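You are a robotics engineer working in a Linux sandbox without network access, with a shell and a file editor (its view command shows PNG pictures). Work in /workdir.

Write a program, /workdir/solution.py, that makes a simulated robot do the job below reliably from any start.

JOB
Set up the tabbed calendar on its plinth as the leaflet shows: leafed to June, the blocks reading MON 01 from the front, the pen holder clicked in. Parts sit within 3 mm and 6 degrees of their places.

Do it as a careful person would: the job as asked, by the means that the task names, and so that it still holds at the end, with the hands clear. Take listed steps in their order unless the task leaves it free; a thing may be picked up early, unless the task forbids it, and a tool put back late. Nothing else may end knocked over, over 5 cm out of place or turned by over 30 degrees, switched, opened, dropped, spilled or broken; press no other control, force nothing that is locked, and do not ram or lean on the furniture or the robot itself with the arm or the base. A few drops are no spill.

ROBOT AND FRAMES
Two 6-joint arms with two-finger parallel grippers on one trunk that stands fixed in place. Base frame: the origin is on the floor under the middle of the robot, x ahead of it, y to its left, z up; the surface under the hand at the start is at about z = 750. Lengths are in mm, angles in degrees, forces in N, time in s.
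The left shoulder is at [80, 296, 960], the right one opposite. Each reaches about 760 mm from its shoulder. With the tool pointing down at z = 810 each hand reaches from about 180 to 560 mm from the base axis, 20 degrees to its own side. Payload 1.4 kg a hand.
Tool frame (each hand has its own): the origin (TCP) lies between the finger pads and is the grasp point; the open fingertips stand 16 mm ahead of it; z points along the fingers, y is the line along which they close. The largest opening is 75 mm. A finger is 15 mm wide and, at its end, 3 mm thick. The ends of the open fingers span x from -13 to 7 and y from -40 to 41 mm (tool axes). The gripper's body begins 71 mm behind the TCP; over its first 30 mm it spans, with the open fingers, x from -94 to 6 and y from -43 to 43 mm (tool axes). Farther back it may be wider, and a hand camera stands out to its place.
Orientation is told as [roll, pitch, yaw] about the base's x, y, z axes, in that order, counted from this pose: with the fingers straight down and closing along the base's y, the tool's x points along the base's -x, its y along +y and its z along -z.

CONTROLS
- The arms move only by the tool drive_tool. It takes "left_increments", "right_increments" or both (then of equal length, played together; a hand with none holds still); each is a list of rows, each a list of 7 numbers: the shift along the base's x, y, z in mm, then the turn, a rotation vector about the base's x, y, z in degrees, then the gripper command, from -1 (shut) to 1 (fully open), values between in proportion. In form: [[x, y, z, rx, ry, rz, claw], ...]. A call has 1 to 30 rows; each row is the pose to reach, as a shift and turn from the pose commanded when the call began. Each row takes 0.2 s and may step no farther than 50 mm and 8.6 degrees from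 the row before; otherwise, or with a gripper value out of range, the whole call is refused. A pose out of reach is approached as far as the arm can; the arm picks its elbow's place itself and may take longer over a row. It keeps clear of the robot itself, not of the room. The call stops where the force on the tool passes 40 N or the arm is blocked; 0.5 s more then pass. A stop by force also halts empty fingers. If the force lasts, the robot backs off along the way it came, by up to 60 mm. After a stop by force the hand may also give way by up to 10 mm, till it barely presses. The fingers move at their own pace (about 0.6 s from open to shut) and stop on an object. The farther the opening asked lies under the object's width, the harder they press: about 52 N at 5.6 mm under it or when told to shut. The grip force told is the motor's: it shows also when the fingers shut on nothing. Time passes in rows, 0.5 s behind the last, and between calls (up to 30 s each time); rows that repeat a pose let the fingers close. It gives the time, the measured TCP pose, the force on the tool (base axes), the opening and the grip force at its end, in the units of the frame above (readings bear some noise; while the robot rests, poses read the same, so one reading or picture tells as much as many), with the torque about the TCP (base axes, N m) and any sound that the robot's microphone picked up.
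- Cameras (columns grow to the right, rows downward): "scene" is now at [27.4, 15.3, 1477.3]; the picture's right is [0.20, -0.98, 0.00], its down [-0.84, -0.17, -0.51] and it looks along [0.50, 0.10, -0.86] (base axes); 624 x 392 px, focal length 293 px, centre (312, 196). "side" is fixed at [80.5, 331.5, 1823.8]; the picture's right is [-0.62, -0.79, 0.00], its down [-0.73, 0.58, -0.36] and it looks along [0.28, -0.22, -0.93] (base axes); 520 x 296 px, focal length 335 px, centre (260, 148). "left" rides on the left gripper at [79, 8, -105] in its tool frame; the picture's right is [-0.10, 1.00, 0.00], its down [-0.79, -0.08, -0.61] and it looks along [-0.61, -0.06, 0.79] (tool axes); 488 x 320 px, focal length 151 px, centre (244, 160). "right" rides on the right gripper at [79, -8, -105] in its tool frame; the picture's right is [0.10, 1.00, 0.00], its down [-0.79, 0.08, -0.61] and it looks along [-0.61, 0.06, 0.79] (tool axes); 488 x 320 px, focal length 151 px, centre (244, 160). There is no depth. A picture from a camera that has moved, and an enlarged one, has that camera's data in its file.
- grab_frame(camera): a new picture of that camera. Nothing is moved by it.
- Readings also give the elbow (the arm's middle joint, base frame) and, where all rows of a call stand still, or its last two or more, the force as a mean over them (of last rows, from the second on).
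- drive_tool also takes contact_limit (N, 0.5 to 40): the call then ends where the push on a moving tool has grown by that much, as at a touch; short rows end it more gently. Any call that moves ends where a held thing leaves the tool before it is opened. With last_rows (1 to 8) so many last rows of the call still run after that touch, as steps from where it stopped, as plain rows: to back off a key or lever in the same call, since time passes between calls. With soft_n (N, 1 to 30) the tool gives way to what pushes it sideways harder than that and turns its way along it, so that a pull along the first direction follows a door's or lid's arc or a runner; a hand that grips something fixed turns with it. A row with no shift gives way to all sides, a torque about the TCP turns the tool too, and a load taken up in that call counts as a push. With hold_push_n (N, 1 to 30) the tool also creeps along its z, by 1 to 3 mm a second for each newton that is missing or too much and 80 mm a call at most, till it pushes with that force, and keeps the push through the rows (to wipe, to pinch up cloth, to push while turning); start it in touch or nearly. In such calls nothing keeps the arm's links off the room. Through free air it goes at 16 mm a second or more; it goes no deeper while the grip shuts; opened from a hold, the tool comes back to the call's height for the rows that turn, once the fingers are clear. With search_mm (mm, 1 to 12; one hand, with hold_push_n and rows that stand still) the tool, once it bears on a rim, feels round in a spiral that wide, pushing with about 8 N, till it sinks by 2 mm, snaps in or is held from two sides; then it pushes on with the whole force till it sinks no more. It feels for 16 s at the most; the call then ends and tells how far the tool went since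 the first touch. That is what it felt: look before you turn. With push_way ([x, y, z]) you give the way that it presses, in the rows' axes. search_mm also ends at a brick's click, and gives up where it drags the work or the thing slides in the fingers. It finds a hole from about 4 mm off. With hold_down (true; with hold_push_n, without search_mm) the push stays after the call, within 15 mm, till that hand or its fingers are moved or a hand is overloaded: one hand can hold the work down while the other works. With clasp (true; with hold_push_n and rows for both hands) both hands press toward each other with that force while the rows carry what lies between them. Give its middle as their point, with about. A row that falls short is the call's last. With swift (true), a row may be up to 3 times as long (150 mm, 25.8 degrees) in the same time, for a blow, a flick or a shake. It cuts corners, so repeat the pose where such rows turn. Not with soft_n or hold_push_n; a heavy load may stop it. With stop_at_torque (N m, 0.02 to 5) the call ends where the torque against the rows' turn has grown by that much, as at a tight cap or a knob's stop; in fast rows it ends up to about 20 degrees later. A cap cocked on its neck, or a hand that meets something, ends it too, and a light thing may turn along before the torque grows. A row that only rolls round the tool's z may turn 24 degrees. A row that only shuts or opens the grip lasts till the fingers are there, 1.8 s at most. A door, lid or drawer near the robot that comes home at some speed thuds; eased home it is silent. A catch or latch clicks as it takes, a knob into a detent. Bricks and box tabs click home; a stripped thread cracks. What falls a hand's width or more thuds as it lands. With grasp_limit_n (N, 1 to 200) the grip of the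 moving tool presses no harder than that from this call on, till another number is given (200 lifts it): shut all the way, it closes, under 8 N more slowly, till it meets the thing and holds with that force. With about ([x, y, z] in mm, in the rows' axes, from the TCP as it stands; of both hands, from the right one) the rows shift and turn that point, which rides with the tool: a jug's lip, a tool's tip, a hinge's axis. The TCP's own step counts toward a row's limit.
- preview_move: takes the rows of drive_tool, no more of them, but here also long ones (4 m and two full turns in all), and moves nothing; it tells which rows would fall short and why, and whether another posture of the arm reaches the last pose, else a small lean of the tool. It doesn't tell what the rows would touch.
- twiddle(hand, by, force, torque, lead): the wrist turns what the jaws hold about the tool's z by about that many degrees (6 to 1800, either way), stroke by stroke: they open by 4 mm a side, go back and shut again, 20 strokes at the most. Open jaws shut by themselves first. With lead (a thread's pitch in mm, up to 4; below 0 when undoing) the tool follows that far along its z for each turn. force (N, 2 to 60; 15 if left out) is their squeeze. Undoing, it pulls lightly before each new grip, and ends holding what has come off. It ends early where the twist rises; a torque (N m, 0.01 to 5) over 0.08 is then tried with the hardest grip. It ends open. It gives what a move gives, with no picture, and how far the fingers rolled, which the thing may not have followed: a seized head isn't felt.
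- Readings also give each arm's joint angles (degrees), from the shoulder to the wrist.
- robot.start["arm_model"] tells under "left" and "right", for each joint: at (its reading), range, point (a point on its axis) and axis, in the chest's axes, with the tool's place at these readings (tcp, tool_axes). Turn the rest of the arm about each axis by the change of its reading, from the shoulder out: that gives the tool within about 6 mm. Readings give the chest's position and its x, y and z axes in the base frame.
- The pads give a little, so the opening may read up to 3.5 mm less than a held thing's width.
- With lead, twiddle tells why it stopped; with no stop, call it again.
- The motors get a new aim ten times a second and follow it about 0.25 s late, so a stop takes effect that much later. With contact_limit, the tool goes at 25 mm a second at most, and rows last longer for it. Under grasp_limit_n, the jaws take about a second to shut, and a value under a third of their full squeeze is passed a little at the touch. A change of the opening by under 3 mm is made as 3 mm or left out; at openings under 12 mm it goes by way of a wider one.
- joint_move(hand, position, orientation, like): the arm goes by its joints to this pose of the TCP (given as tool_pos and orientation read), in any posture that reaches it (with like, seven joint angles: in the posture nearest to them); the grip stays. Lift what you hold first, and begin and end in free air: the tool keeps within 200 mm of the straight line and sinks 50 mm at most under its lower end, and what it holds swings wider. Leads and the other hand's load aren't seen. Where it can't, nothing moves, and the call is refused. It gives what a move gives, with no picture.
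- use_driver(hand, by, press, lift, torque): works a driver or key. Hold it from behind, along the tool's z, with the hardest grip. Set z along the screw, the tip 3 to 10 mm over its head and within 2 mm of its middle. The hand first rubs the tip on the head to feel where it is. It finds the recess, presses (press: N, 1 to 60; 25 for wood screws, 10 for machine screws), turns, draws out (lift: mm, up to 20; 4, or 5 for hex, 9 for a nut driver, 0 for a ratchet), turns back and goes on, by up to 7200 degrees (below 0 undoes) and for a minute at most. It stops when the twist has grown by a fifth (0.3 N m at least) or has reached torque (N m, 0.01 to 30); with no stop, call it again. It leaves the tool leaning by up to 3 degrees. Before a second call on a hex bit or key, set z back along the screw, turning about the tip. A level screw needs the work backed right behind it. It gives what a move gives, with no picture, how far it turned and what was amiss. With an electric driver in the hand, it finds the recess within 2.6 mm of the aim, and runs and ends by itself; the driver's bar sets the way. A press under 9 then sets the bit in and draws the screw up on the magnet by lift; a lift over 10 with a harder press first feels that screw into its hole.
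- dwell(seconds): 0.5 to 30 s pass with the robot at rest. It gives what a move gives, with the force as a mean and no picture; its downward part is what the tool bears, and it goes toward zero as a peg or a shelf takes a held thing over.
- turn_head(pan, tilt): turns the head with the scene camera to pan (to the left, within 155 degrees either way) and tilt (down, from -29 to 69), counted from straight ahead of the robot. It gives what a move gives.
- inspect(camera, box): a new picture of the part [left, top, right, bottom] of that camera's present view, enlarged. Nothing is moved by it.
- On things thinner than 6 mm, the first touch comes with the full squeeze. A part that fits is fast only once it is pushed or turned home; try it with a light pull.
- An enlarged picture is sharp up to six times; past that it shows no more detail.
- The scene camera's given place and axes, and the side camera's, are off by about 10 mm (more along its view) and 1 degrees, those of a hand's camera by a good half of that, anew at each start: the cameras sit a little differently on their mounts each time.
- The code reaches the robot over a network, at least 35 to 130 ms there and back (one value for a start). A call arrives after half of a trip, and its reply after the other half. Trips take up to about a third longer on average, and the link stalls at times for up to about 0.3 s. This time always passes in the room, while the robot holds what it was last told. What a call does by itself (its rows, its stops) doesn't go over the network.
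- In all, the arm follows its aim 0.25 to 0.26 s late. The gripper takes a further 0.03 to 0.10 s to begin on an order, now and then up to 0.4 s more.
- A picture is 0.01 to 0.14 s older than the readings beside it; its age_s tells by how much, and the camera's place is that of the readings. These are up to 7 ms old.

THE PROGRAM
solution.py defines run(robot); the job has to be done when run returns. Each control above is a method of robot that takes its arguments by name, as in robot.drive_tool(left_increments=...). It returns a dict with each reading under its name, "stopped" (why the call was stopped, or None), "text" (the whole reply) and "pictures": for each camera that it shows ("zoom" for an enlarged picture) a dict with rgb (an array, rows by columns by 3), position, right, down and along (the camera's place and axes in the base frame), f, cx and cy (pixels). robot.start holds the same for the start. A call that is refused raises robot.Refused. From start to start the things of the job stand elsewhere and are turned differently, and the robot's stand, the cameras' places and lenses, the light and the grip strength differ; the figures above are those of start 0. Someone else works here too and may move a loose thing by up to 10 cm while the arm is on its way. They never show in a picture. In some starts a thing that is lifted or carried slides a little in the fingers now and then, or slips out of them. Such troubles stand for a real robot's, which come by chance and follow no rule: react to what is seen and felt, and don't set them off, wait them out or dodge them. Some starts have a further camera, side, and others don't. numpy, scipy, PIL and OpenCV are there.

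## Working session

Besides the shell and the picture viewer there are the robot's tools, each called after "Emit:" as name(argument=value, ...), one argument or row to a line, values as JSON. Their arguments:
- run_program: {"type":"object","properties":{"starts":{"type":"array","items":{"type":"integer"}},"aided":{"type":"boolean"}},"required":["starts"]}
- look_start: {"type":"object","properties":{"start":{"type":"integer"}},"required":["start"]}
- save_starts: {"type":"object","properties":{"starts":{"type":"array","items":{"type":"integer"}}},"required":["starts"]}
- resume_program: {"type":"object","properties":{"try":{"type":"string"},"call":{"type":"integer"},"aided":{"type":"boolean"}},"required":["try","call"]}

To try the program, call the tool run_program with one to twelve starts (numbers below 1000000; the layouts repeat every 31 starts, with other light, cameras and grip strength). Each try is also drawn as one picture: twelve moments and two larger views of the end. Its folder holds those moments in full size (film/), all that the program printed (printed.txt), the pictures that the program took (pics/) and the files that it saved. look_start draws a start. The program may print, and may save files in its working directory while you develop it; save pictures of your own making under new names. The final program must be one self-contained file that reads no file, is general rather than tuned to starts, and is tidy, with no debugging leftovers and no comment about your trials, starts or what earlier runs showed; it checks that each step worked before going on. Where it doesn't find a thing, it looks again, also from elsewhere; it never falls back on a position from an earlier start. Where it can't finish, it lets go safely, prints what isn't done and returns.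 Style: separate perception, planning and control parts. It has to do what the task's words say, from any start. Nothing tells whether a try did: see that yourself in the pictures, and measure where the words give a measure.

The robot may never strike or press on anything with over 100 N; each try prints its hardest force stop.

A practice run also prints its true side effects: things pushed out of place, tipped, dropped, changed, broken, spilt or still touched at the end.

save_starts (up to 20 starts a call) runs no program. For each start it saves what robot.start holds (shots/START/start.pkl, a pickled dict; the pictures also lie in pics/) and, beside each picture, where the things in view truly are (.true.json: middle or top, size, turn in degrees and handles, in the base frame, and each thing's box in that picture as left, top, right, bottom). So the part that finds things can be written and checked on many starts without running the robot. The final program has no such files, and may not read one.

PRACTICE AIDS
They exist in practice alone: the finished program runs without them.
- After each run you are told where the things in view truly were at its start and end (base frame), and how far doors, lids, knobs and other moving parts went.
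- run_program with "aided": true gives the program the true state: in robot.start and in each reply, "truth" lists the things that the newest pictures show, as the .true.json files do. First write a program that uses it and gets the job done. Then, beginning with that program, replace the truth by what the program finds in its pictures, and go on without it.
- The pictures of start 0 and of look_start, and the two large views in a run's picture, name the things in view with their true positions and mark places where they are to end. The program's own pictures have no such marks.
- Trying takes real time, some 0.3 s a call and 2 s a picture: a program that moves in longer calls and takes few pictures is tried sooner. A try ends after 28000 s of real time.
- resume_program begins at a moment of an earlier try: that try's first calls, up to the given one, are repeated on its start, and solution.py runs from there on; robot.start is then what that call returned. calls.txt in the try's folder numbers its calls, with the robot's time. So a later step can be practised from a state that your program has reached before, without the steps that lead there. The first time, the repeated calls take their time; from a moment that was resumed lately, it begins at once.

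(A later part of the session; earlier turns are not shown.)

```bash
cd /workdir && cat src/job.py
```

```text
from survey import *
# ======================================================================
# Control: the job, step by step
# ======================================================================
RIB_WIDTH, BOARDS_WIDTH, RINGS_WIDTH = 70.6, 4.0, 11.4
TOUCH_GIVE = 1.2
LOOKOUTS = [[330, 130, 260], [250, -60, 260], [0, -90, 300], [-280, -40, 280]]
TITLES = {"plinth": "plinth", "calendar": "calendar", "rack": "pen rack", "weekday": "weekday block",
          "white": "white cube", "red": "red cube", "holder": "pen holder", "pen": "desk pen"}


class Job:
    def __init__(self, robot):
        self.link, self.layout = Link(robot), Layout()
        self.survey = Survey(Camera(self.link, "scene"), self.layout)
        self.left, self.right = self.arms = [Arm(self.link, name, self.layout) for name in ("left", "right")]
        self.left.other, self.right.other = self.right, self.left
        self.grip, self.move, self.clicked = None, None, False
        self.slack = {}

    # ---- looking round ----

    def park(self):
        for arm in self.arms:
            arm.park()

    def cameras(self):
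        """The head; then the hands, as they hover over one part of the desk after another."""
        yield self.survey.head
        pad = self.layout["pad"]
        for eye in transform(pad, LOOKOUTS):
            target = np.r_[eye[:2] + 30 * pad[:2, 1], PAD_TOP]
            for arm in sorted(self.arms, key=lambda each: -each.side * eye[1]):
                if arm.calibrated and not arm.carries and arm.go(arm.viewpoint(target, [eye - back * X for back in (0, 40, 80)])):
                    yield arm.camera
                    arm.park()
                    break

    def find(self, name):
        need(any(self.survey.find(name, camera) for camera in self.cameras()), f"the {TITLES[name]} is nowhere to be seen")
        return self.layout[name]

    def get_ready(self):
        """Finds the things, and calibrates both hands on the plinth."""
        need(self.survey.find_pad(), "the desk pad is nowhere to be seen")
        plinth = self.find("plinth")
        for name in ("calendar", "rack", "holder", "pen", *BLOCK_SIZES):
            self.survey.find(name, self.survey.head)
        for arm in self.arms:
            arm.calibrate(plinth, self.layout.corners("calendar"))
            arm.park()
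        self.left.calibrated = self.right.calibrated = length(difference(self.find("plinth"), plinth)) < 3

    def is_ready(self):
        return all(arm.calibrated for arm in self.arms)

    # ---- the plinth ----

    def plinth_faces_front(self):
        return abs(wrap(yaw_of(self.find("plinth")) - yaw_of(self.layout["pad"]))) <= 8

    def turn_plinth(self):
        plan = plan_plinth_turn(self.layout, self.arms)
        need(plan is not None, "there is no room to turn the plinth")
        arm, grip, way = plan
        hand, plinth = arm.hand, self.layout["plinth"]
        hand.open_to(FULL_OPENING)
        homeward = unit((hand.chain.points[0] - place_of(plinth)) * [1, 1, 0])
        above = [shifted(plinth @ grip, 60 * Z + back * homeward) for back in (0, 20, 40, 60)]
        need(arm.go(arm.best(above, spare=15)), "the plinth is out of reach")
        seen = arm.sight(EDGES["plinth"], plinth, 0.6, hidden=self.layout.corners("calendar"))
        need(seen is not None, "the plinth is not where it was")
        arm.close_in(shifted(seen @ grip, 2 * Z), shifted(seen @ grip, 12 * Z))
        hand.lean(-10 * Z, rows=3)
        for force in (10, 200):
            hand.open_to(0, grasp_limit_n=force)
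        need(arm.holds(RIB_WIDTH), "the fingers missed the plinth's grooves")
        way = [frame @ grip for frame in way]
        for goals, pace in ((way[:1], 0.3), (way[1:2], 0.3), (way[2:3], 0.3), (way[3:-2], 0.7), (way[-2:-1], 0.4)):
            hand.glide(*goals, pace=pace)
            need(arm.holds(RIB_WIDTH), "the plinth slipped from the fingers")
            hand.settle(goals[-1], within=np.full(6, 2.5), tries=3)
        hand.glide(way[-1], pace=0.1, learn=False)
        hand.lean(-10 * Z, rows=3)
        arm.let_go(FULL_OPENING, 70)
        self.layout.note("plinth", way[-1] @ inverse(grip))

    # ---- step 1: the calendar into the grooves ----

    def measure_calendar(self):
        """The standing calendar's pose in the plinth's frame."""
        if not self.survey.inspect_calendar():
            self.find("plinth")
            need(self.survey.inspect_calendar(), "the calendar is not to be seen on its plinth")
        return self.layout.on_plinth("calendar")

    def calendar_stands(self):
        return self.layout.bases.get("calendar") == "plinth" and in_grooves(self.measure_calendar())

    def stand_calendar(self):
        """Goes on from wherever the calendar is: on the desk, in a hand, or askew on the plinth."""
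        if self.layout.bases.get("calendar") == "plinth":
            self.take_by_rings(self.layout["calendar"], RING_LOOKS[1:])
            self.right.hand.glide(shifted(self.right.hand.pose, 12 * Z), pace=0.2)
            return self.set_in_grooves(12)
        plinth = self.find("plinth")
        if not self.right.carries:
            if not self.left.carries:
                self.lift_calendar()
            self.hand_over()
        need(self.right.go(shifted(plinth @ SETTING @ self.grip, 45 * Z), pace=0.5), "there is no way to the plinth")
        self.set_in_grooves(25)

    def lift_calendar(self):
        """Takes the lying calendar by its lower edge."""
        arm, hand, lying = self.left, self.left.hand, self.find("calendar")
        self.park()
        self.survey.learn_print()
        looks = [lying @ pose(rx(20) @ rz(yaw) @ TOOL_DOWN, [-30, -150, 150]) for yaw in (60, 90, 30)]
        need(arm.go(arm.best(looks)), "the calendar is out of reach")
        lying = arm.sight(self.survey.front, lying, 0.7, slack=10)
        need(lying is not None, "the calendar is not where it was")
        posture = arm.best(FOOT_POSTURES, lambda each: [lying @ at for at in foot_approach(*each)],
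                           opening=FOOT_OPENING, ignore=("calendar", "riser", "desk"), spare=8, gap=9)
        need(posture is not None, "the calendar's lower edge is out of reach")
        ready, before, grip, *lift = foot_approach(*posture)
        hand.open_to(FOOT_OPENING)
        need(arm.go(lying @ ready), "the calendar is out of reach")
        lying = arm.sight(self.survey.front, lying, 0.45)
        need(lying is not None, "the calendar is not where it was")
        arm.close_in(lying @ grip, lying @ before, within=2)
        hand.open_to(0, grasp_limit_n=200)
        hand.glide(*[lying @ at for at in lift], pace=0.4)
        need(arm.holds(BOARDS_WIDTH), "the left hand missed the calendar")
        self.grip = foot_grip(posture[0])
        self.layout.note_taken("calendar")
        arm.carry(balls_of("calendar", self.grip))

    def take_by_rings(self, calendar, looks):
        arm, hand = self.right, self.right.hand
        hand.open_to(50)
        for look, slack in zip(looks, (10, 4)):
            need(arm.go(calendar @ look), "the calendar's rings are out of reach")
            calendar = arm.sight(self.survey.front, calendar, 0.5, slack)
            need(calendar is not None, "the right hand can't see the calendar")
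        hand.glide(*[calendar @ at for at in RING_APPROACH[:-1]], pace=0.6)
        arm.close_in(calendar @ ring_grip(), calendar @ RING_APPROACH[-1])
        grip = inverse(calendar) @ hand.pose
        hand.open_to(0, grasp_limit_n=200)
        need(arm.holds(RINGS_WIDTH), "the right hand missed the calendar's rings")
        self.grip = grip
        self.layout.note_taken("calendar")
        arm.carry(tent_balls(grip))

    def hand_over(self):
        """Passes the calendar to the right hand. Once its lower edge is let go, its back board swings out."""
        left, right = self.arms
        offers = (each for each in handover_poses() if right.merit(
            [each @ at for at in (*RING_LOOKS, *RING_APPROACH, ring_grip())], 50, ("other arm",), spare=8) >= 1)
        offer = left.best(offers, lambda each: [each @ self.grip], spare=8)
        need(offer is not None and left.go(offer @ self.grip, pace=0.6), "there is no room to pass the calendar over")
        left.hand.settle(offer @ self.grip, within=np.full(6, 3.0), tries=2)
        need(left.carries, "the calendar slipped from the left hand")
        self.take_by_rings(left.hand.pose @ inverse(self.grip), RING_LOOKS)
        left.let_go(40, 70)
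        left.park()

    def set_in_grooves(self, height):
        """Lowers the calendar from this height while the left hand watches it, and lets it go."""
        left, right = self.arms
        hand, plinth = right.hand, self.layout["plinth"]
        left.hand.open_to(0)
        eyes = transform(plinth, [[-240, -170, 190], [-260, -150, 220], [-200, -200, 220]])
        need(left.go(left.viewpoint(transform(plinth, [-30, 10, 45]), eyes)), "the left hand can't get a view")
        for _ in range(8):
            goal = shifted(plinth @ SETTING @ self.grip, height * Z)
            hand.glide(goal, pace=0.2)
            hand.settle(goal, transform(inverse(self.grip), [0, FOOT, -40]), (0.8, 0.8, 1.5, 0.8, 0.5, 0.5), tries=5)
            need(right.carries, "the calendar slipped from the right hand")
            seen = self.survey.watch_calendar(left.camera, hand.pose @ inverse(self.grip))
            need(seen is not None, "the left hand can't see the calendar over the plinth")
            self.grip = inverse(plinth @ seen) @ hand.pose
            lowered = shifted(seen, -height * Z)
            if height == 3 and setting_error(lowered, CALENDAR_WAIST) < 1.6 and in_grooves(lowered):
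                break
            height = 3 if height <= 12 and setting_error(lowered, CALENDAR_FEET) < 3 else 12
        hand.glide(shifted(plinth @ SETTING @ self.grip, -1.5 * Z), pace=0.08, learn=False)
        right.let_go(34)
        self.layout.note("calendar", plinth @ SETTING)

    # ---- step 2: leafing ----

    def shows_june(self):
        self.measure_calendar()
        return self.survey.month == JUNE

    def turn_leaf(self):
        """Lifts the front leaf by its tab and lets it fall behind; the right hand takes the tabs on the right."""
        month, calendar = self.survey.month, self.layout["calendar"]
        need(month < JUNE, "the calendar is leafed past June")
        arm = self.left if month % 2 else self.right
        posture = arm.best(LEAF_POSTURES, lambda each: [calendar @ at for at in leaf_stroke(month, each)],
                           opening=0, ignore=("calendar",), spare=8, gap=9)
        need(posture is not None, "a tab is out of reach")
        ready, beside, behind, *over, away = leaf_stroke(month, posture)
        calendar = self.come_to_calendar(arm, ready)
        arm.close_in(calendar @ behind, calendar @ beside, within=1.5)
        arm.hand.glide(*[calendar @ at for at in over])
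        arm.hand.glide(calendar @ away)

    def come_to_calendar(self, arm, ready):
        """Takes the shut fingers to this pose in the calendar's frame. Gives the calendar's pose as seen from there."""
        arm.hand.open_to(0)
        need(arm.go(self.layout["calendar"] @ ready), "there is no way to the calendar")
        calendar = arm.sight(self.survey.front, self.layout["calendar"], 0.45)
        need(calendar is not None, f"the {arm.name} hand can't see the calendar")
        return calendar

    def calendar_is_centred(self):
        calendar = self.measure_calendar()
        return in_grooves(calendar) and length(calendar_miss(calendar)) < (2.2 if self.clicked else 1.6)

    def nudge_calendar(self):
        """Pushes the calendar toward its place with a fingertip. What a push falls short by is added to the next."""
        calendar, miss = self.layout["calendar"], calendar_miss(self.layout.on_plinth("calendar"))
        way = max((X, -X, Y), key=lambda each: each @ miss)
        need(way @ miss > 0.8, "the calendar can't be pushed toward its place")
        shift = way @ miss + self.slack.get(tuple(way), -0.3)
        for arm in self.arms if way[0] > 0 else self.arms[::-1]:
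            touch = arm.best(nudge_touches(way), lambda each: [calendar @ at for at in nudge_stroke(each, way, shift)],
                             opening=0, ignore=("calendar",), spare=10, gap=5)
            if touch is not None:
                break
        need(touch is not None, "the calendar's edge is out of reach")
        ready, before, pushing = nudge_stroke(touch, way, shift)
        calendar = self.come_to_calendar(arm, ready)
        need(arm.hand.glide(calendar @ before, pace=0.5), f"the {arm.name} hand was held up")
        arm.hand.settle(calendar @ before)
        arm.hand.glide(calendar @ pushing, pace=0.06, learn=False)
        arm.hand.glide(calendar @ before, calendar @ ready, pace=0.5)
        self.park()
        self.slack[tuple(way)] = shift - way @ miss + 0.8 * way @ calendar_miss(self.measure_calendar())

    # ---- steps 3 to 5: the blocks, the holder and the pen ----

    def is_seated(self, name):
        self.find("plinth")
        if any(arm.carries for arm in self.arms):
            return False
        self.find(name)
        return sits_in_seat(name, self.layout.on_plinth(name)) and (name != "holder" or self.clicked)

    def seat(self, name):
        """Takes a small part, unless a hand has it already, and brings it to its seat or to a stop on the way.

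        A holder that is in its hole is only pressed on: a pull would lift the plinth.
        """
        if not any(arm.carries for arm in self.arms):
            self.move = (plan_block_move if name in BLOCK_SIZES else plan_rod_move)(self.layout, self.arms[::-1], name)
            need(self.move is not None, f"the {TITLES[name]} is out of reach")
            self.move.arm.other.park()
            if not self.grasp(self.move):
                return self.move.arm.back_off()
            if name == "holder" and self.layout.bases[name] == "plinth":
                held = self.move.arm.hand.pose @ inverse(self.move.grip)
                self.press_home(self.move, pose(axes_from(Z, held[:3, 1]), place_of(held)) @ self.move.grip)
                return self.leave(self.move)
            self.lift(self.move)
        put = {"holder": self.plug_in, "pen": self.put_in_holder}.get(name, self.put_in_pocket)
        (put if self.move.base == "plinth" else self.set_down)(self.move)
        self.leave(self.move)

    def grasp(self, move):
        """Shuts the fingers on a part. Tells False, with the part's pose put right, if it lies otherwise than was thought."""
        arm, hand, name, grip = move.arm, move.arm.hand, move.name, move.grip
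        guess, up = self.layout[name], hover_for(name) * Z
        hand.open_to(opening_for(name, grip, taking_spare(name, move.twist)))
        above = shifted(twisted(guess, move.twist) @ grip, up)
        need(arm.go(above), f"there is no way to the {TITLES[name]}")
        seen = self.survey.sight_part(arm.camera, name)
        if seen is None and arm.go(above @ offset(z=-40)):
            seen = self.survey.sight_part(arm.camera, name)
        need(seen is not None, f"the {TITLES[name]} is not where it was")
        if name in RACK_PLACES:
            seen = pose(axes_from(seen[:3, 2], guess[:3, 1]), place_of(seen))
        if (np.abs(difference(seen, guess)) > [15, 15, 10, 15, 15, 15]).any():
            self.layout.note(name, seen)
            return False
        goal = twisted(seen, move.twist) @ grip
        arm.close_in(goal, shifted(goal, 0.55 * up), within=1.5)
        hand.open_to(0, grasp_limit_n=200)
        need(arm.holds(opening_for(name, grip) - 1, 4), f"the fingers missed the {TITLES[name]}")
        return True

    def lift(self, move):
        arm, name = move.arm, move.name
        arm.hand.glide(shifted(arm.hand.pose, hover_for(name) * Z), pace=0.3)
        need(arm.holds(opening_for(name, move.grip) - 1), f"the {TITLES[name]} slipped from the fingers")
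        self.layout.note_taken(name)
        arm.carry(balls_of(name, move.grip, 10))
        self.grip = move.grip
        self.measure_grip(move)

    def measure_grip(self, move):
        """Tells whether the held part shows where it was, or near it."""
        grip = move.arm.camera.measure_grip(EDGES[move.name], self.grip)
        self.grip = self.grip if grip is None else grip
        return grip is not None

    def bring(self, move, near):
        """Brings the held part to rest in this pose near its place. Gives the pose of its base as the hand sees it."""
        arm, hand, name = move.arm, move.arm.hand, move.name
        base = self.layout[move.base]
        above = shifted(base @ move.end @ self.grip, hover_for(name) * Z)
        need(arm.go(above, pace=0.7), f"there is no way for the {TITLES[name]}")
        hand.settle(above, within=np.full(6, 2.0), tries=2)
        need(arm.carries, f"the {TITLES[name]} slipped from the fingers")
        need(self.measure_grip(move), f"the {TITLES[name]} is not to be seen in the hand")
        foot = place_of(inverse(self.grip))
        if move.base == "plinth":
            base = self.survey.sight_plinth_past(arm.camera, name, hand.pose @ inverse(self.grip), base, (4, 4, 1.5, 0.7, 0.7, 1.2))
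            need(base is not None, "the plinth is not where it was")
            hand.glide(shifted(base @ near @ self.grip, 4 * Z), pace=0.25)
            hand.settle(shifted(base @ near @ self.grip, 4 * Z), foot, tries=3)
            nearer = self.survey.sight_plinth_past(arm.camera, name, hand.pose @ inverse(self.grip), base, (1, 1, 0.5, 0.3, 0.3, 0.4))
            base = base if nearer is None else nearer
        hand.glide(base @ near @ self.grip, pace=0.25)
        hand.settle(base @ near @ self.grip, foot)
        return base

    def set_down(self, move):
        hand, base = move.arm.hand, self.bring(move, shifted(move.end, 7 * Z))
        hand.glide(base @ move.end @ self.grip, pace=0.06, learn=False)
        hand.press(base @ move.end @ self.grip, -1.5 * Z)

    def put_in_holder(self, move):
        """The pen's tip enters along the line of sight, so that an error in distance does no harm.

        It goes on down in a loose grip, which does not lever the holder.
        """
        hand, sight = move.arm.hand, -unit(transform(self.grip, place_of(move.arm.camera.mount)))
        before, entered, sunk = (move.end @ offset(*BORE_DEPTH * Z + step) for step in (-13 * sight, 3 * sight, -15 * Z))
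        base = self.bring(move, before)
        hand.glide(base @ entered @ self.grip, base @ sunk @ self.grip, pace=0.06, learn=False)
        self.measure_grip(move)
        if (np.abs(difference(hand.pose @ inverse(self.grip), base @ sunk)[:3]) > 7).any():
            self.lift_off(move, 35)
            raise Trouble("the desk pen missed its holder")
        hand.open_to(0, grasp_limit_n=3)
        hand.glide(base @ move.end @ self.grip, pace=0.06, learn=False)
        hand.press(base @ move.end @ self.grip, -1.5 * Z)

    def feel_for_seat(self, move, base):
        """Dips the part's lowest corner into its seat, draws it against the walls there and sets it upright.

        Gives the way drawn, and how far the part rose meanwhile.
        """
        hand, way = move.arm.hand, base[:3, :3] @ drawing_way(move.dips[0])
        dipped, drawn, upright = (base @ frame @ self.grip for frame in move.dips[0][1:])
        hand.press(dipped, -1.5 * Z, rows=4)
        touch = lowest_height(move.name, hand.pose @ inverse(self.grip))
        hand.press(drawn, 3 * way - 1.5 * Z, rows=5)
        hand.press(upright, 1.5 * way - 3 * Z, rows=4)
        return way, lowest_height(move.name, hand.pose @ inverse(self.grip)) - touch

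    def lift_off(self, move, height):
        """Lifts a part that missed its seat; the next try draws it another way."""
        move.dips = move.dips[1:] + move.dips[:1]
        move.arm.hand.relax()
        move.arm.hand.glide(shifted(move.arm.hand.pose, height * Z), pace=0.3)

    def put_in_pocket(self, move):
        hand = move.arm.hand
        way, rise = self.feel_for_seat(move, self.bring(move, move.dips[0][0]))
        if rise > 1.5:
            self.lift_off(move, hover_for(move.name))
            raise Trouble(f"the {TITLES[move.name]} did not sink into its pocket")
        middle = shifted(hand.pose, -2.2 * way)
        hand.relax()
        hand.glide(shifted(middle, 1.5 * Z), learn=False)
        hand.press(middle, -1.5 * Z)

    def touch_plinth(self, move, near):
        """Sets the holder down on the plinth's top from this pose, and lifts it again.

        Gives the plinth's pose, put right along the line of sight, where the camera tells it least well.
        """
        hand, base = move.arm.hand, self.bring(move, near)
        hand.press(shifted(base @ near @ self.grip, -12 * Z), -1.5 * Z, rows=5)
        held = hand.pose @ inverse(self.grip)
        rise = lowest_height(move.name, inverse(base) @ held) + TOUCH_GIVE
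        base = slid_along_sight(held, move.arm.camera.pose, rise) @ inverse(held) @ base
        hand.glide(base @ near @ self.grip, pace=0.25, learn=False)
        return base

    def plug_in(self, move):
        hand, over = move.arm.hand, move.dips[0][0]
        base = self.touch_plinth(move, shifted(over, -9 * drawing_way(move.dips[0])))
        over, seen = (base @ frame @ self.grip for frame in (shifted(over, -2.5 * Z), move.end))
        hand.glide(over, pace=0.25)
        hand.settle(over, place_of(inverse(self.grip)))
        self.link.sounds = ""
        way, _ = self.feel_for_seat(move, base)
        felt = pose(seen, [*(place_of(hand.pose) - 0.7 * way)[:2], seen[2, 3]])
        hand.press(felt, -7 * Z, rows=3)
        if "snap" not in self.link.sounds and hand.pose[2, 3] > felt[2, 3] + 0.62 * PEG_LENGTH:
            self.lift_off(move, 25)
            stayed = self.survey.sight_plinth_past(move.arm.camera, move.name, hand.pose @ inverse(self.grip), base, (3, 3, 3, 0.7, 0.7, 1))
            need(stayed is None or stayed[2, 3] > base[2, 3] + 6, "the pen holder did not sink into its hole")
            hand.press(felt, -7 * Z, rows=10)
        self.press_home(move, felt)

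    def press_home(self, move, goal):
        """Presses the holder harder and harder till it clicks; then the loosened fingers press its collar flat."""
        hand = move.arm.hand
        for force in range(11, 36, 4):
            if "snap" in self.link.sounds or not hand.press(goal, -force * Z):
                break
        self.clicked = "snap" in self.link.sounds
        hand.relax()
        collar = shifted(hand.pose, -12 * Z)
        hand.open_to(0, grasp_limit_n=3)
        for force in (5, 12, 20):
            hand.press(collar, -force * Z, rows=2)

    def leave(self, move):
        arm, hand = move.arm, move.arm.hand
        hand.relax()
        hand.open_to(opening_for(move.name, move.grip, LEAVING_SPARE if move.name in BLOCK_SIZES else 20))
        arm.load = arm.load[:0]
        hand.glide(shifted(hand.pose, hover_for(move.name) * Z), pace=0.3)
        self.layout.note(move.name, self.layout[move.base] @ move.end)

    # ---- the whole ----

    def achieve(self, is_done, attempt, tries):
        """Makes attempts till a look shows that the step is done. Tells whether it is."""
        for remaining in range(tries, -1, -1):
            try:
                self.park()
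                if is_done():
                    return True
                if remaining:
                    attempt()
            except (Trouble, self.link.robot.Refused) as trouble:
                print(f"Trouble: {trouble}.")
                for arm in self.arms:
                    arm.back_off()
        return False

    def do(self):
        """Takes the steps in their order, then goes over them once more. Gives what is not done."""
        for arm in self.arms:
            arm.hand.swing(arm.rest)
        steps = {"finding the things": (self.is_ready, self.get_ready, 3),
                 "standing the calendar in the grooves": (self.calendar_stands, self.stand_calendar, 6),
                 "leafing to June": (self.shows_june, self.turn_leaf, 11),
                 "centring the calendar": (self.calendar_is_centred, self.nudge_calendar, 7),
                 **{f"seating the {TITLES[name]}": (partial(self.is_seated, name), partial(self.seat, name), 7) for name in SEATS}}
        titles = list(steps)
        for k, title in enumerate(titles):
            if k == 1:
                self.achieve(self.plinth_faces_front, self.turn_plinth, 4)
            done = self.achieve(*steps[title])
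            if not done and (k < 3 or any(arm.carries for arm in self.arms) or "holder" in title and not self.clicked):
                return titles[k:]
        return [title for title in titles[2:] if not self.achieve(*steps[title][:2], 2)]

    def withdraw(self):
        """Puts down what the hands still carry, and takes them clear."""
        for arm in self.arms:
            if arm.carries:
                arm.put_down(transform(self.layout["pad"], [[x, y, 0] for x in range(-300, 400, 50) for y in (-100, -40)]))
        self.park()


def run(robot):
    job = Job(robot)
    undone = job.do()
    job.withdraw()
    print("Not done: " + "; ".join(undone) + "." if undone else "The calendar is set up.")
```

```bash
cd /workdir && cat solution.py; for f in rs sm tr dbg py; do echo "--- $f"; cat $f; done; cat src/survey.py
```

```text
import sys; sys.path.insert(0,'/workdir/dev')
from lab3 import *
--- rs
#!/bin/bash
# rs RUN CALL [RUN CALL ...] : make solution.py resume from the state whose clock matches; no args: plain dev wrapper
cp /workdir/dev/wrap.py /workdir/solution.py
if [ -n "$1" ]; then l=""; while [ -n "$1" ]; do l="$l'/workdir/runs/$1/state_$2.pkl',"; shift 2; done
echo "def run(robot): resume(robot,min([$l],key=lambda p:abs(pickle.load(open(p,'rb')).link.readings['clock']-robot.start['clock'])))" >> /workdir/solution.py; fi
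exit 0
--- sm
#!/bin/bash
# sm RUN : short summary of the checks and attempts
for r in "$@"; do d=$(ls -d /workdir/runs/$r*); for x in $d; do echo "== $(basename $x)"; grep -E '^##|HALT' $x/log.txt | awk '/^## (is_ready|get_ready|plinth_faces_front True|calendar_stands False|turn_leaf|seat_.* None|shows_june False)/{next} /is_seated.*False \[ *-?[0-9][0-9][0-9]/{next} {print}' | sed -E 's/ +/ /g; s/^## //; s/\[ /[/g' | awk '{ if ($1 ~ /is_seated/ && !last) {sub(/ t [0-9.]+ .*/,"")} print }' | cut -c1-170; grep '^## ' $x/log.txt | grep -E 'cale\[' | tail -1 | sed -E 's/.* t [0-9.]+ /END /; s/ +/ /g; s/\[ /[/g'; done; done
--- tr
#!/bin/bash
# tr RUN from to
awk -v a=$2 -v b=$3 '{ if ($1 ~ /^[0-9]+$/) { if ($1>b) exit; p=($1>=a) } if (p) print }' /workdir/runs/$1/trace.txt | sed -E 's#/send2##; s/ +/ /g; s/\[ /[/g' | cut -c1-170
--- dbg
#!/bin/bash
# dbg RUNDIR cols scale patterns...
r=$(ls -d /workdir/runs/$1*|head -1); c=$2; s=$3; shift 3; rm -f /tmp/a.png; f=""
if [ $# -eq 0 ]; then f=$(ls $r/dbg_*.png); else for n in "$@"; do f="$f $(ls $r/$n*.png)"; done; fi
echo $f | sed "s#$r/##g"; python3 /workdir/mont.py /tmp/a.png $c $s $f
--- py
#!/bin/bash
rm -f /tmp/a.png
PYTHONPATH=$PYTHONPATH:/workdir/dev:/workdir/src exec python3 "$@"
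from cell import *
# ======================================================================
# Perception: finding the things on the desk
# ======================================================================
HEAD_TURNS = ((4, 56), (22, 52), (-14, 52))
DESK_REGION = box_corners([-490, -215, 0], [520, 235, 0])
STANDING_HEIGHTS = {"plinth": PLINTH_TOP, "calendar": 795.0, "rack": PAD_TOP, **dict.fromkeys(BLOCK_SIZES, PAD_TOP + 15)}


def desk_white(view):
    """The colour of the bare desk, which is the lightest large thing in view."""
    points = Patch.GRID[::2, ::2] + PAD_TOP * Z
    colours = view.colours(points)[view.shows(view.project(points))]
    low, high = np.percentile(colours.sum(1), (80, 96))
    return np.median(colours[(colours.sum(1) >= low) & (colours.sum(1) <= high)], 0)


def pad_white(view, pad):
    """The same colour, reckoned from that of the pad; None if too little of the pad shows."""
    points = transform(pad, [[x, y, 0] for x in range(-410, 420, 20) for y in range(-140, 150, 20)])
    logs = np.log(view.colours(points)[view.shows(view.project(points))] + 1)
    if len(logs) < 20:
        return None
    commonest = logs[(cdist(logs, logs) < 0.15).sum(1).argmax()]
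    red, blue, brightness = PATCHES["pad"].tone
    return np.exp(commonest - [red, 0, blue] + (red + blue) / 3 - brightness)


class Survey:
    """Keeps the layout up to date from what the cameras show."""

    def __init__(self, head, layout):
        self.head, self.layout, self.turns = head, layout, itertools.cycle(HEAD_TURNS)
        self.front, self.tabs, self.month = None, None, 0

    # ---- the desk as a whole ----

    def level_head(self, seen, height):
        """Corrects the head's pose from a thing that lies level at this height. Gives that thing's pose."""
        level = turned_about(seen, turn(np.degrees(np.cross(seen[:3, 2], Z))), place_of(self.head.pose))
        level = slid_along_sight(level, self.head.pose, height - level[2, 3])
        self.head.pose = level @ inverse(seen) @ self.head.pose
        return level

    def find_pad(self):
        """Turns the head to the desk pad and levels the head's pose on it. Tells whether it was found."""
        for _ in HEAD_TURNS:
            view = self.head.turn(*next(self.turns))
            spots = (spot @ pose(rz(180 * (spot[0, 1] < 0))) for spot in PATCHES["pad"].spots(view, PAD_TOP, desk_white(view), 2))
            for spot, reach in itertools.product(spots, (50, 110)):
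                for guess in sweep_poses(view, PAD_EDGES, spot, reach, range(-16, 17, 4))[:2]:
                    fit = locate(view, PAD_EDGES, guess, (15, 15, 15, 1.2, 1.2, 1.5), 0.75)
                    pad = self.head.sight(PAD_EDGES, fit.frame, (5, 5, 5, 1, 1, 1), 0.75) if fit.support > 0.8 else None
                    if pad is not None:
                        self.layout.note_pad(self.level_head(pad, PAD_TOP))
                        return True
        return False

    def blockers(self, name, camera, point=None, besides=None):
        """The corners of the things that may hide one at this point, or anywhere on the desk, from a camera."""
        bases = {self.layout.bases.get(name), "riser" if name == "calendar" else None}
        others = {"calendar", "riser", "rack", *SEATS} - {name, besides} - bases
        eye = place_of(camera.pose)
        return [corners for corners in self.layout.corners(*others) if point is None or name in ("plinth", "rack")
                or length(corners.mean(0) - eye) < length(point - eye)]

    def view_of(self, camera, name, model, guess, doubt):
        return camera.look_for(model, guess, doubt, self.blockers(name, camera, place_of(guess)))

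    def spots(self, camera, name):
        """Poses near which a thing may be, going by its colour."""
        pad, patch = self.layout["pad"], PATCHES[name]
        view = camera.look(transform(pad, DESK_REGION), 0)
        for corners in self.blockers(name, camera) + self.layout.corners("leaflet"):
            view.hide(corners, 0)
        white = pad_white(view, pad)

        def on_desk(points):
            local = transform(inverse(pad), points)[..., :2]
            return ((local > DESK_REGION[0, :2] + 25) & (local < DESK_REGION[-1, :2] - 25)).all(-1)

        for spot in () if white is None else patch.spots(view, STANDING_HEIGHTS[name], white, 4, on_desk):
            if name in BLOCK_SIZES:
                spot = spot @ offset(*-patch.middle)
                raised = pose(spot, view.on_level(view.project(place_of(spot)), PLINTH_TOP + 13))
                spot = raised if self.layout.base_under(raised) == "plinth" else spot
            yield spot

    # ---- one thing near a guess ----

    def sight_large(self, camera, name, guess, rough):
        """The pose of the plinth, the lying calendar or the rack, or None. A rough guess is a spot of its colour."""
        doubt = camera.doubt_at(place_of(guess)) + [5, 5, 0, 0, 0, 3]
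        guesses = [guess @ pose(rz(way)) @ offset(*-PATCHES[name].middle) for way in (0, 180)] if rough else [guess]
        for guess in sorted(guesses, key=lambda each: -each[:3, 0] @ self.layout["pad"][:3, 0]):
            view = self.view_of(camera, name, EDGES[name], guess, doubt + 6 * rough)
            guess = sweep_poses(view, EDGES[name], guess, 25, range(-12, 13, 3))[0] if rough else guess
            fit = locate(view, EDGES[name], guess, doubt, 0.55)
            if fit.support > 0.5 and fit.count > 16:
                return fit.frame if name == "calendar" else levelled(fit.frame, STANDING_HEIGHTS[name])
        return None

    def sight_block(self, camera, name, guess, rough=False):
        """A block's pose, or None."""
        doubt = camera.doubt_at(place_of(guess)) + [2, 2, 0.3, 3, 3, 4]
        floor = PLINTH_TOP + 1.5 if self.layout.base_under(guess) == "plinth" else 0
        view = self.view_of(camera, name, EDGES[name], guess, doubt + 8 * rough)
        yaws = range(0, 180 if name == "weekday" else 90, 10)
        for guess in sweep_poses(view, EDGES[name], guess, 16, yaws)[:2] if rough else [guess]:
            fit, reading = locate_block(view, name, guess, doubt, floor)
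            if fit.count > 12 and fit.support > (0.55 if reading > CLEAR_READING else 0.7 + 0.1 * rough):
                return fit.frame
        return None

    def sight_base(self, camera, base):
        """The pose of the rack or the plinth as this camera sees it, or None."""
        guess = self.layout[base]
        model = FINE_PLINTH_EDGES if base == "plinth" else EDGES[base]
        return camera.sight(model, guess, camera.doubt_at(place_of(guess)), 0.5, self.blockers(base, camera))

    def sight_rod(self, camera, name, base, frame):
        """The pose of the holder or the pen in the rack or on the plinth, which has this pose; or None."""
        guess = frame @ (RACK_PLACES if base == "rack" else SEATS)[name]
        model = EDGES[name].above(guess, guess[2, 3] + SUNK_LENGTHS[name, base])
        return camera.sight(model, guess, ROD_PLAY[name, base], 0.5)

    # ---- one thing, wherever it is ----

    def find(self, name, camera):
        """Looks for a thing where it was, then all over the desk. Tells whether it was found."""
        if name in RACK_PLACES:
            return self.find_rod(name, camera)
        sight = self.sight_block if name in BLOCK_SIZES else self.sight_large
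        known = [(self.layout[name], False)] if name in self.layout.poses else []
        for guess, rough in itertools.chain(known, zip(self.spots(camera, name), itertools.repeat(True))):
            frame = sight(camera, name, guess, rough)
            if frame is not None:
                near_by = camera is not self.head and name in BLOCK_SIZES and self.layout.base_under(frame) == "plinth"
                self.layout.note(name, self.seated_pose(camera, name, frame) if near_by else frame)
                return True
        return False

    def seated_pose(self, camera, name, frame):
        """A block's pose on the plinth, freed of the errors of the hand that saw it."""
        seen = self.sight_base(camera, "plinth")
        if seen is None:
            return frame
        seated = slid_along_sight(frame, camera.pose, SEATS[name][2, 3] - (inverse(seen) @ frame)[2, 3])
        return self.layout["plinth"] @ inverse(seen) @ seated

    def find_rod(self, name, camera):
        for base in sorted(("rack", "plinth"), key=lambda each: each != self.layout.bases.get(name, "rack")):
            if camera is self.head:
                seen = self.layout[base] if self.find(base, camera) else None
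            else:
                seen = self.sight_base(camera, base) if base in self.layout.poses else None
            frame = None if seen is None else self.sight_rod(camera, name, base, seen)
            if frame is not None:
                self.layout.note(name, self.layout[base] @ inverse(seen) @ frame)
                return True
        return False

    def sight_part(self, camera, name):
        """A small part's pose as a hand sees it from near by, or None."""
        if name in BLOCK_SIZES:
            return self.sight_block(camera, name, self.layout[name])
        base = self.layout.bases[name]
        seen = self.sight_base(camera, base)
        if seen is not None and (name, base) == ("holder", "plinth"):
            return seen @ self.layout.on_plinth(name)
        return None if seen is None else self.sight_rod(camera, name, base, seen)

    def sight_plinth_past(self, camera, name, held, guess, doubt):
        """The plinth's pose as a hand sees it past the part that it holds in this pose, or None."""
        model, besides = (PLINTH_WITH_HOLDER, "holder") if name == "pen" else (FINE_PLINTH_EDGES, None)
        hidden = [transform(held, box_corners(*SHAPES[name][-1])), *self.blockers("plinth", camera, besides=besides)]
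        return camera.sight(model, guess, doubt, 0.5, hidden, fewest=9)

    # ---- the calendar ----

    def learn_print(self):
        """Takes down the print on the lying calendar, by which it is then known from any side."""
        view = self.head.look(transform(self.layout["calendar"], box_corners(*CALENDAR_BOX)), 12)
        frame = locate(view, EDGES["calendar"], self.layout["calendar"], (4, 4, 2, 1, 1, 2), 0.55).frame
        self.front = printed_calendar(view, frame, 0)
        self.tabs, self.month = self.front.prints[:12], 0

    def watch_calendar(self, camera, calendar):
        """The pose of the carried calendar in the plinth's frame as a hand sees the two, or None."""
        plinth = self.layout["plinth"]
        view = camera.look(np.r_[transform(plinth, PLINTH_CORNERS), transform(calendar, TENT_CORNERS)], 14)
        front = locate(view, self.front, calendar, (8, 8, 8, 2, 2, 2), 0.6)
        view.hide(transform(front.frame, TENT_CORNERS))
        base = locate(view, EDGES["plinth"], plinth, camera.doubt_at(place_of(plinth)))
        return inverse(base.frame) @ front.frame if front.support > 0.5 and base.support > 0.55 else None

    def inspect_calendar(self):
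        """Measures the standing calendar and its plinth, and reads the month off the first tab in front.

        Tells whether both were seen.
        """
        plinth, calendar = self.layout["plinth"], self.layout["calendar"]
        view = self.head.look(np.r_[transform(plinth, PLINTH_CORNERS), transform(calendar, TENT_CORNERS)], 10)
        model = calendar_edges(JUNE)
        model.prints = self.tabs[JUNE:]
        front = locate(view, model, calendar, (6, 6, 2, 2, 2, 3)).frame
        in_front = [month for month in range(12) if tab_shows(view, self.tabs, front, month)]
        if len(in_front) <= 3:
            return False
        if in_front[0] != self.month:
            self.month, self.front = in_front[0], printed_calendar(view, front, in_front[0])
        for corners in [transform(front, TENT_CORNERS), *self.layout.corners(*SEATS)]:
            view.hide(corners)
        base = locate(view, EDGES["plinth"], plinth, (5, 5, 0.3, 0.1, 0.1, 2))
        if base.support > 0.5:
            self.layout.note("plinth", levelled(base.frame, PLINTH_TOP))
            self.layout.note("calendar", front)
        return base.support > 0.5
```

```bash
cd /workdir && cat src/plans.py
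```

```text
from room import *
# ======================================================================
# Planning: where things stand, and how the hands take and move them
# ======================================================================


class Layout(Room):
    """The poses of the things on the desk, kept together with the room that they take up."""

    def __init__(self):
        super().__init__()
        self.poses, self.bases = {}, {}

    def __getitem__(self, name):
        return self.poses[name]

    def note(self, name, frame):
        """Notes a thing's pose; what stands on it moves along."""
        riders = {each: frame @ inverse(self[name]) @ self[each] for each, base in self.bases.items() if base == name}
        self.poses[name] = frame
        self.put(name, frame, *SHAPES[name])
        if name in SEATS:
            self.bases[name] = self.base_under(frame)
        elif name == "calendar" and tilt_of(frame) > 45:
            self.bases[name] = "plinth"
            self.add(name, frame @ BACK_BOARD, BACK_BOARD_BOX)
        elif name == "calendar":
            self.bases[name] = "pad"
            self.put("riser", frame, *SHAPES["riser"])
        for each, moved in riders.items():
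            self.note(each, moved)

    def note_taken(self, name):
        self.remove(name)
        self.bases.pop(name, None)

    def base_under(self, frame):
        for base in {"plinth", "rack"} & self.poses.keys():
            if (np.abs(place_of(inverse(self[base]) @ frame)) < np.subtract(SHAPES[base][0][1], 5))[:2].all():
                return base
        return "pad"

    def on_plinth(self, name):
        """A thing's pose in the plinth's frame."""
        return inverse(self["plinth"]) @ self[name]

    def corners(self, *names):
        """The corners of each box of these things."""
        return [transform(frame, box_corners(-half, half)) for name in names for frame, half in self.groups.get(name, ())]

    def seat(self, name):
        return self["plinth"] @ SEATS[name]

    def note_pad(self, frame):
        """Also closes the desk round the pad: the leaflet behind it, and the odds and ends beside it."""
        self.poses["pad"] = frame
        self.put("desk", frame, ([-1500, -900, -700], [1500, 900, 0]))
        self.put("surroundings", frame, ([-1500, 205, 0], [1500, 900, 40]), ([500, -170, 0], [1500, 900, 45]),
                 ([-900, -70, 0], [-650, 900, 325]))
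        self.put("leaflet", frame @ offset(0, 175, -5) @ pose(rx(-25)), ([-220, 0, 0], [270, 200, 340]))


def balls_of(name, grip, spacing=20):
    """A thing as balls in the tool frame, when the tool has this pose in the thing's frame."""
    return moved_balls(inverse(grip), np.concatenate([surface_balls(*box, spacing) for box in SHAPES[name]]))


def tent_balls(grip):
    """The same for the calendar with its back board swung out."""
    return np.r_[balls_of("calendar", grip), moved_balls(inverse(grip) @ BACK_BOARD, surface_balls(*BACK_BOARD_BOX, 20))]


def tip_at(rotation, place):
    return pose(rotation, place - rotation @ FINGERTIP)


FOOT_OPENING = 58.0
FOOT_POSTURES = [(slant, dip) for dip in (30, 35, 39, 43) for slant in (32, 24)]


def foot_grip(slant, dip=0.0):
    """The left hand on the calendar's lower edge, coming so many degrees from its left and from above."""
    return tip_at(rz(25 - slant) @ rx(-dip) @ rz(-25) @ axes_from(Y, -Z), np.array([-80, FOOT + 19, -4.4]))


def foot_approach(slant, dip):
    """From the front, till the lower finger is under the edge that overhangs the riser; then up."""
    under = shifted(foot_grip(slant, dip), [0, 6 - 0.4 * dip, -23.5]) @ offset(y=-FOOT_OPENING / 2)
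    return [shifted(under, way * rz(-slant) @ Y + up * Z) for way, up in ((-45, 60), (-28, 0), (0, 0), (15, 60), (15, 145))]


def ring_grip(x=10.0, y=-2.0, z=-1.0, slant=50.0, lean=35.0):
    """The right hand on the calendar's rings, coming from the right; x, y and z place its fingertips."""
    return tip_at(rx(lean) @ rz(-slant) @ axes_from(-Y, Z), np.array([x, y, z]))


RING_LOOKS = (ring_grip(20, -50, -3, 15, 85) @ offset(z=-150), ring_grip(125, -60, 85))
RING_APPROACH = (ring_grip(50, 35, 60), ring_grip(30, 40, 20), ring_grip(10, 25))


def handover_poses():
    """Poses of the calendar in which the left hand may offer it."""
    for roll, height, y, x, yaw in itertools.product((20, 35), (960, 1000), (50, 0, 100), (460, 420, 380), (-130, -140, -120)):
        yield pose(rz(yaw) @ ry(roll), [x, y, height]) @ offset(y=85)


def leaf_pose(month, posture, angle, beside=0.0):
    """The shut fingers behind a month's tab, in the standing calendar's frame, with its leaf at this angle."""
    side = 1 - 2 * (month % 2)
    yaw, pitch = (np.interp(angle, (5, 80), ends) for ends in zip(posture, (30, 15)))
    rotation = STANDING[:3, :3].T @ axes_from(rz(-side * yaw) @ ry(-side * pitch) @ X * -side, side * Z)
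    touch = [np.interp(angle, (0, 50, 90, 166), values)
             for values in ((4.5, 4.5, -22, -23), (0, 5 * side, 5 * side, 0), (-4, -4, -2, -2))]
    tab = rx(-angle) @ [side * (TAB_END - 1 + beside), tab_corners(month)[:, 1].mean(), 2]
    return pose(rotation, tab - rotation @ touch)


def leaf_stroke(month, posture):
    """The hand's poses for turning one leaf: ready, beside the tab, behind it, over the top and away."""
    behind = np.degrees(10 / tab_corners(month)[:, 1].mean())
    steps = [(22, 45), (behind, 28), *((angle, 0) for angle in np.r_[behind, 4:198:8]), (180, 45)]
    return [leaf_pose(month, posture, *step) for step in steps]


LEAF_POSTURES = [(yaw, pitch) for pitch in (22, 29, 36) for yaw in (35, 45, 25, 15)]


def nudge_touches(way):
    """Poses of the shut fingers, in the standing calendar's frame, that touch it for a push along way."""
    spot = transform(STANDING, [-way[0] * HALF_WIDTH, -122, -1] if way[0] else [0, -150, FRONT_FACE])
    for pitch, yaw, side in itertools.product((25, 35, 45, 55), (0, 15, -15, 30, -30), [-way[0]] if way[0] else (1, -1)):
        sine, cosine = np.sin(np.radians(pitch)), np.cos(np.radians(pitch))
        rotation = axes_from(cosine * rz(yaw) @ way - sine * Z, side * Z)
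        yield inverse(STANDING) @ tip_at(rotation, spot - 3 * sine * way)


def nudge_stroke(touch, way, shift):
    """The hand's poses, in the plinth's axes turned along with the calendar: ready, before the touch, and pushing."""
    along = STANDING[:3, :3].T @ np.array([way, Z]).T
    return [shifted(touch, along @ step) for step in ((-55, 40), (-8, 0), (shift, 0))]


def rib_grip(way, lean):
    """A fingertip in each of the plinth's grooves."""
    depth = RECESS_DEPTH - 8 * np.sin(np.radians(abs(lean)))
    return tip_at(ry(lean) @ rz(way) @ TOOL_DOWN, GROOVES.mean(0) * Y - depth * Z)


RIB_GRIPS = [rib_grip(way, lean) for lean in (0, 9, -9, 16, -16) for way in (0, 180)]


def plinth_ways(layout):
    """Ways to turn the plinth toward the robot, as lists of its poses; the fuller turns come first.

    It is turned where it stands if there is room, else drawn from under the calendar and turned in the air.
    """
    start, pad = layout["plinth"], layout["pad"]
    body = balls_of("plinth", np.eye(4))
    askew = abs(wrap(yaw_of(start) - yaw_of(pad)))

    def free(frames):
        return all(min(layout.gaps(moved_balls(frame, body), ("plinth", "desk")).values()) > 6 for frame in frames)

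    def raised(frame):
        """Up, and toward the robot where nothing stands in the way."""
        rises = ([shifted(frame, share * (62 * Z - back * pad[:3, 1])) for share in (0.1, 0.4, 0.7, 1)] for back in (35, 15, 0))
        return next(filter(free, rises), [None])[-1]

    slides = (shifted(start, right * pad[:3, 0]) for right in range(0, 70, 10))
    slid = next((frame for frame in slides if raised(frame) is not None), None)
    rise = None if slid is None else [shifted(start, 6 * Z), shifted(slid, 6 * Z), raised(slid)]
    for short, y, x, sign in itertools.product((0, 5, 20, 45, 80), (25, 5, -15, -40), (37, 15, 60), (1, -1)):
        end = pad @ pose(rz(sign * short), [x, y, PLINTH_TOP - PAD_TOP])
        if short < askew - 4 and free([end]):
            low = [shifted(nudged(start, share * difference(end, start)), 6 * Z) for share in np.linspace(0, 1, 7)]
            if free(low[1:]):
                yield [*low, end]
            angle, above = wrap(yaw_of(end) - yaw_of(start)), raised(end)
            for whole in (angle, angle - 360 * np.sign(angle)) if rise and above is not None else ():
                turning = [pose(rz(yaw_of(start) + part), transform(pad, [35, min(y - 25, -15), 80])) for part in np.linspace(0, whole, 9)]
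                yield [*rise, *turning, above, shifted(end, 6 * Z), end]


def plan_plinth_turn(layout, arms):
    """The arm, its grip and the plinth's poses on the way, or None."""
    def suits(arm, grip, frames):
        return arm.merit([frame @ grip for frame in frames], FULL_OPENING, ("plinth",), spare=3, gap=5) >= 1

    start = layout["plinth"]
    holds = [(arm, grip) for grip in RIB_GRIPS for arm in arms if suits(arm, grip, [start, shifted(start, 25 * Z)])]
    return next(((arm, grip, way) for way in plinth_ways(layout) for arm, grip in holds if suits(arm, grip, way[::-1])), None)


# Leafing draws the calendar to the left and to the front, so it is set down a little to the right and behind.
SETTING = offset(1.8, 0.8) @ STANDING
CALENDAR_FEET = np.array([[x, FOOT, -3] for x in (-70, 70)] + [transform(BACK_BOARD, [0, FOOT - HINGE[1], -3])])
CALENDAR_WAIST = np.array([[x, FOOT / 2, 0] for x in (-50, 50)])


def setting_error(calendar, points):
    """How far (mm) these points of the calendar are from where it is to be set, given its pose in the plinth's frame."""
    return float(np.linalg.norm(transform(calendar, points) - transform(SETTING, points), axis=1).max())


def calendar_miss(calendar):
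    """The shift that takes the calendar's middle to its place, given its pose in the plinth's frame."""
    return (transform(STANDING, CALENDAR_WAIST) - transform(calendar, CALENDAR_WAIST)).mean(0) * [1, 1, 0]


def in_grooves(calendar):
    return bool((np.abs(transform(calendar, CALENDAR_FEET) - transform(STANDING, CALENDAR_FEET)) < [7, 6, 2.6]).all())


LOW_THINGS = ("desk", "plinth", "rack", *BLOCK_SIZES)
BLOCK_GRIPS = [tip_at(axes_from(z, y), 1.5 * z) for axis in np.eye(3) for y in (axis, -axis)
               for z in turn(np.outer(range(0, 360, 15), y)) @ np.roll(axis, 1)]
BLOCK_TWISTS = [pose(rx(lean) @ rz(yaw), abs(lean) / 2.5 * Z) for lean in (0, 15, -15) for yaw in (0, 14, -14, 28, -28)]
LEAVING_SPARE = 6.0


def hover_for(name):
    return 70.0 if name == "pen" else 45.0


def opening_for(name, grip, spare=0.0):
    width = np.abs(grip[:3, 1]) @ BLOCK_SIZES[name] if name in BLOCK_SIZES else 2 * SHAPES[name][-1][1][0]
    return min(float(width) + spare, FULL_OPENING)


def grip_merit(pilot, name, frame, grip, spare):
    """As Pilot.merit, for taking or leaving a small part in this pose; an upright hand counts for more."""
    goal = frame @ grip
    tilt = angle_between(goal[:3, 2], -Z)
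    if tilt > 52 or abs(goal[2, 1]) > 0.45:
        return -9.0
    opening = opening_for(name, grip, spare)
    merit = pilot.merit([goal, shifted(goal, hover_for(name) * Z)], opening, (name, *LOW_THINGS), spare=22, gap=18)
    if merit > 0:
        merit = min(merit, pilot.clearance(pilot.hand.joints_for(goal), opening, (name,)) / 4)
    return merit * (1 - tilt / 200)


class Move:
    """How a small part is taken and where it goes.

    grip is the hand's pose in the part's frame, once the part is turned by twist where it stands:
    a round part is only thought so, a block is turned by the closing fingers. The part ends at the
    pose end in the frame of base, which is the plinth or the pad. dips lists the ways in which it
    can be felt into its seat.
    """

    def __init__(self, name, arm, grip, twist, base, end, dips=()):
        self.name, self.arm, self.grip, self.twist = name, arm, grip, twist
        self.base, self.end, self.dips = base, end, list(dips)


def twisted(frame, twist):
    return shifted(twist @ pose(frame), place_of(frame))


def taking_spare(name, twist=np.eye(4)):
    return 16 + 0.4 * length(rotvec_of(twist)) if name in BLOCK_SIZES else 24


def resting_poses(layout, name):
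    """Poses in which a block may be put down on the pad for a new grip, the upright ones first."""
    spots = transform(layout["pad"], [[x, y, 15] for x in range(-350, 400, 40) for y in range(-110, 60, 40)])
    free = [spot for spot in spots if min(layout.gaps(np.array([[*spot, 62]]), (name, "desk")).values()) > 0]
    free.sort(key=lambda spot: length(spot - place_of(layout[name])) + 0.5 * abs(spot[0] - 400))
    for lying in [np.eye(3), rx(90), rx(-90)] + ([] if name == "weekday" else [ry(90), ry(-90)]):
        for spot, yaw in itertools.product(free[:7:3], range(0, 360, 30)):
            yield pose(rz(yaw) @ lying, spot)


def dip_poses(name, end, way):
    """A part's poses, in the plinth's frame, for feeling it into its seat by drawing it this way.

    It is tilted so that its foremost corner is lowest: over the seat, dipped in, drawn against the walls, and set upright.
    """
    if name in BLOCK_SIZES:
        corner, slope, above = BLOCK_SIZES[name] / 2 * (way - Z), 4.3 / BLOCK_SIZES[name] * way, 0
    else:
        corner, slope, above = PEG_RADIUS * way, 0.26 * way, PEG_LENGTH / 2 + 0.5
    tilted, home = turn(np.degrees(np.cross(Z, slope))), place_of(end) + corner + above * Z
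    return [pose(rotation @ end[:3, :3], home + ahead * unit(way) + up * Z - rotation @ corner)
            for rotation, ahead, up in ((tilted, -7, 11), (tilted, -7, 0.5), (tilted, 5, 0), (np.eye(3), 3.5, 0))]


def drawing_way(dip):
    return unit((place_of(dip[2]) - place_of(dip[1])) * [1, 1, 0])


def lowest_height(name, frame):
    if name == "holder":
        return float(frame[2, 3] - PEG_RADIUS * length(frame[:2, 2]))
    return float(transform(frame, box_corners(*SHAPES[name][0]))[:, 2].min())


def plan_dips(layout, arm, name, end, grip):
    """The ways in which a part can be felt into its seat in this grip. The holder is held best across the pads."""
    across = unit((end @ grip)[:3, 1] * [1, 1, 0])
    across *= -np.sign(across @ [-0.3, 1, 0])
    ways = np.array([[-1, -1, 0], [1, -1, 0], [-1, 1, 0], [1, 1, 0]]) if name in BLOCK_SIZES else [
        rz(angle) @ across for angle in (0, 180, 90, -90)]
    for dip in (dip_poses(name, end, way) for way in ways):
        if all(grip_merit(arm, name, layout["plinth"] @ frame, grip, 0) > 0.2 for frame in dip[1:3]):
            yield dip


def in_a_pocket(frame):
    return any(length(place_of(frame) - place_of(SEATS[name])) < 5 for name in POCKETS)


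def plan_block_move(layout, arms, name):
    """A block's next move: into its pocket, or onto the pad where no one grip does for both ends."""
    def usable(frame, holds, spare, least):
        merits = {(arm, k): grip_merit(arm, name, frame, BLOCK_GRIPS[k], spare) for arm, k in holds}
        return {hold: merit for hold, merit in merits.items() if merit > least}

    def shared(first, second):
        return max((hold for hold in first if hold in second), key=lambda hold: min(first[hold], second[hold]), default=None)

    every = list(itertools.product(arms, range(len(BLOCK_GRIPS))))
    seating = usable(layout.seat(name), every, LEAVING_SPARE, 0)
    seating = {(arm, k): merit for (arm, k), merit in seating.items()
               if any(plan_dips(layout, arm, name, SEATS[name], BLOCK_GRIPS[k]))}
    twists = BLOCK_TWISTS[:1] if in_a_pocket(layout.on_plinth(name)) else BLOCK_TWISTS
    for least, twist in itertools.product((0.35, 0.0), twists):
        end = {hold: merit for hold, merit in seating.items() if merit > least}
        start = end and usable(twisted(layout[name], twist), every, taking_spare(name, twist), least)
        if hold := shared(start, end):
            arm, grip = hold[0], BLOCK_GRIPS[hold[1]]
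            return Move(name, arm, grip, twist, "plinth", SEATS[name], plan_dips(layout, arm, name, SEATS[name], grip))
        for stop in resting_poses(layout, name) if start else ():
            hold = shared(start, usable(stop, start, taking_spare(name), least))
            if hold and (tilt_of(layout[name]) - tilt_of(stop) > 45 or usable(stop, end, taking_spare(name), least)):
                return Move(name, hold[0], BLOCK_GRIPS[hold[1]], twist, "pad", inverse(layout["pad"]) @ stop)
    return None


def plan_rod_move(layout, arms, name):
    """The move of the holder or the pen into its seat. An upright hand sees and holds them best."""
    def ranked_twists(arm, frame, grip):
        twists = [pose(turn(angle * frame[:3, 2])) for angle in range(0, 360, 15)]
        merits = [grip_merit(arm, name, twisted(frame, twist), grip, taking_spare(name)) for twist in twists]
        return sorted(zip(merits, twists), key=lambda each: -each[0])

    options = []
    for tilt, arm in itertools.product((0, -8, -15, -22, -30, -37, -45, 15, 30, 45), arms):
        rotation = ry(tilt) @ TOOL_DOWN
        grip = pose(rotation, {"holder": 33, "pen": 92}[name] * Z - rotation @ [-4, 0, 4])
        first, twist = ranked_twists(arm, layout[name], grip)[0]
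        options += [(min(first, second, 0.4) - abs(tilt) / 150, arm, grip, twist, twisted(SEATS[name], last))
                    for second, last in ranked_twists(arm, layout.seat(name), grip)[:6] if min(first, second) > 0]
    for _, arm, grip, twist, end in sorted(options, key=lambda each: -each[0]):
        move = Move(name, arm, grip, twist, "plinth", end, plan_dips(layout, arm, name, end, grip) if name == "holder" else ())
        if move.dips or name == "pen":
            return move
    return None


def sits_in_seat(name, frame):
    """Whether a part, given in the plinth's frame, is where it belongs. The pen leans as it will."""
    shift, angle = {"holder": (5, 3.5), "pen": (6, 9)}.get(name, (3.2, 6.5))
    turned = length(rotvec_of(frame)) if name in BLOCK_SIZES else tilt_of(frame)
    return length(place_of(frame) - place_of(SEATS[name])) < shift and turned < angle
```

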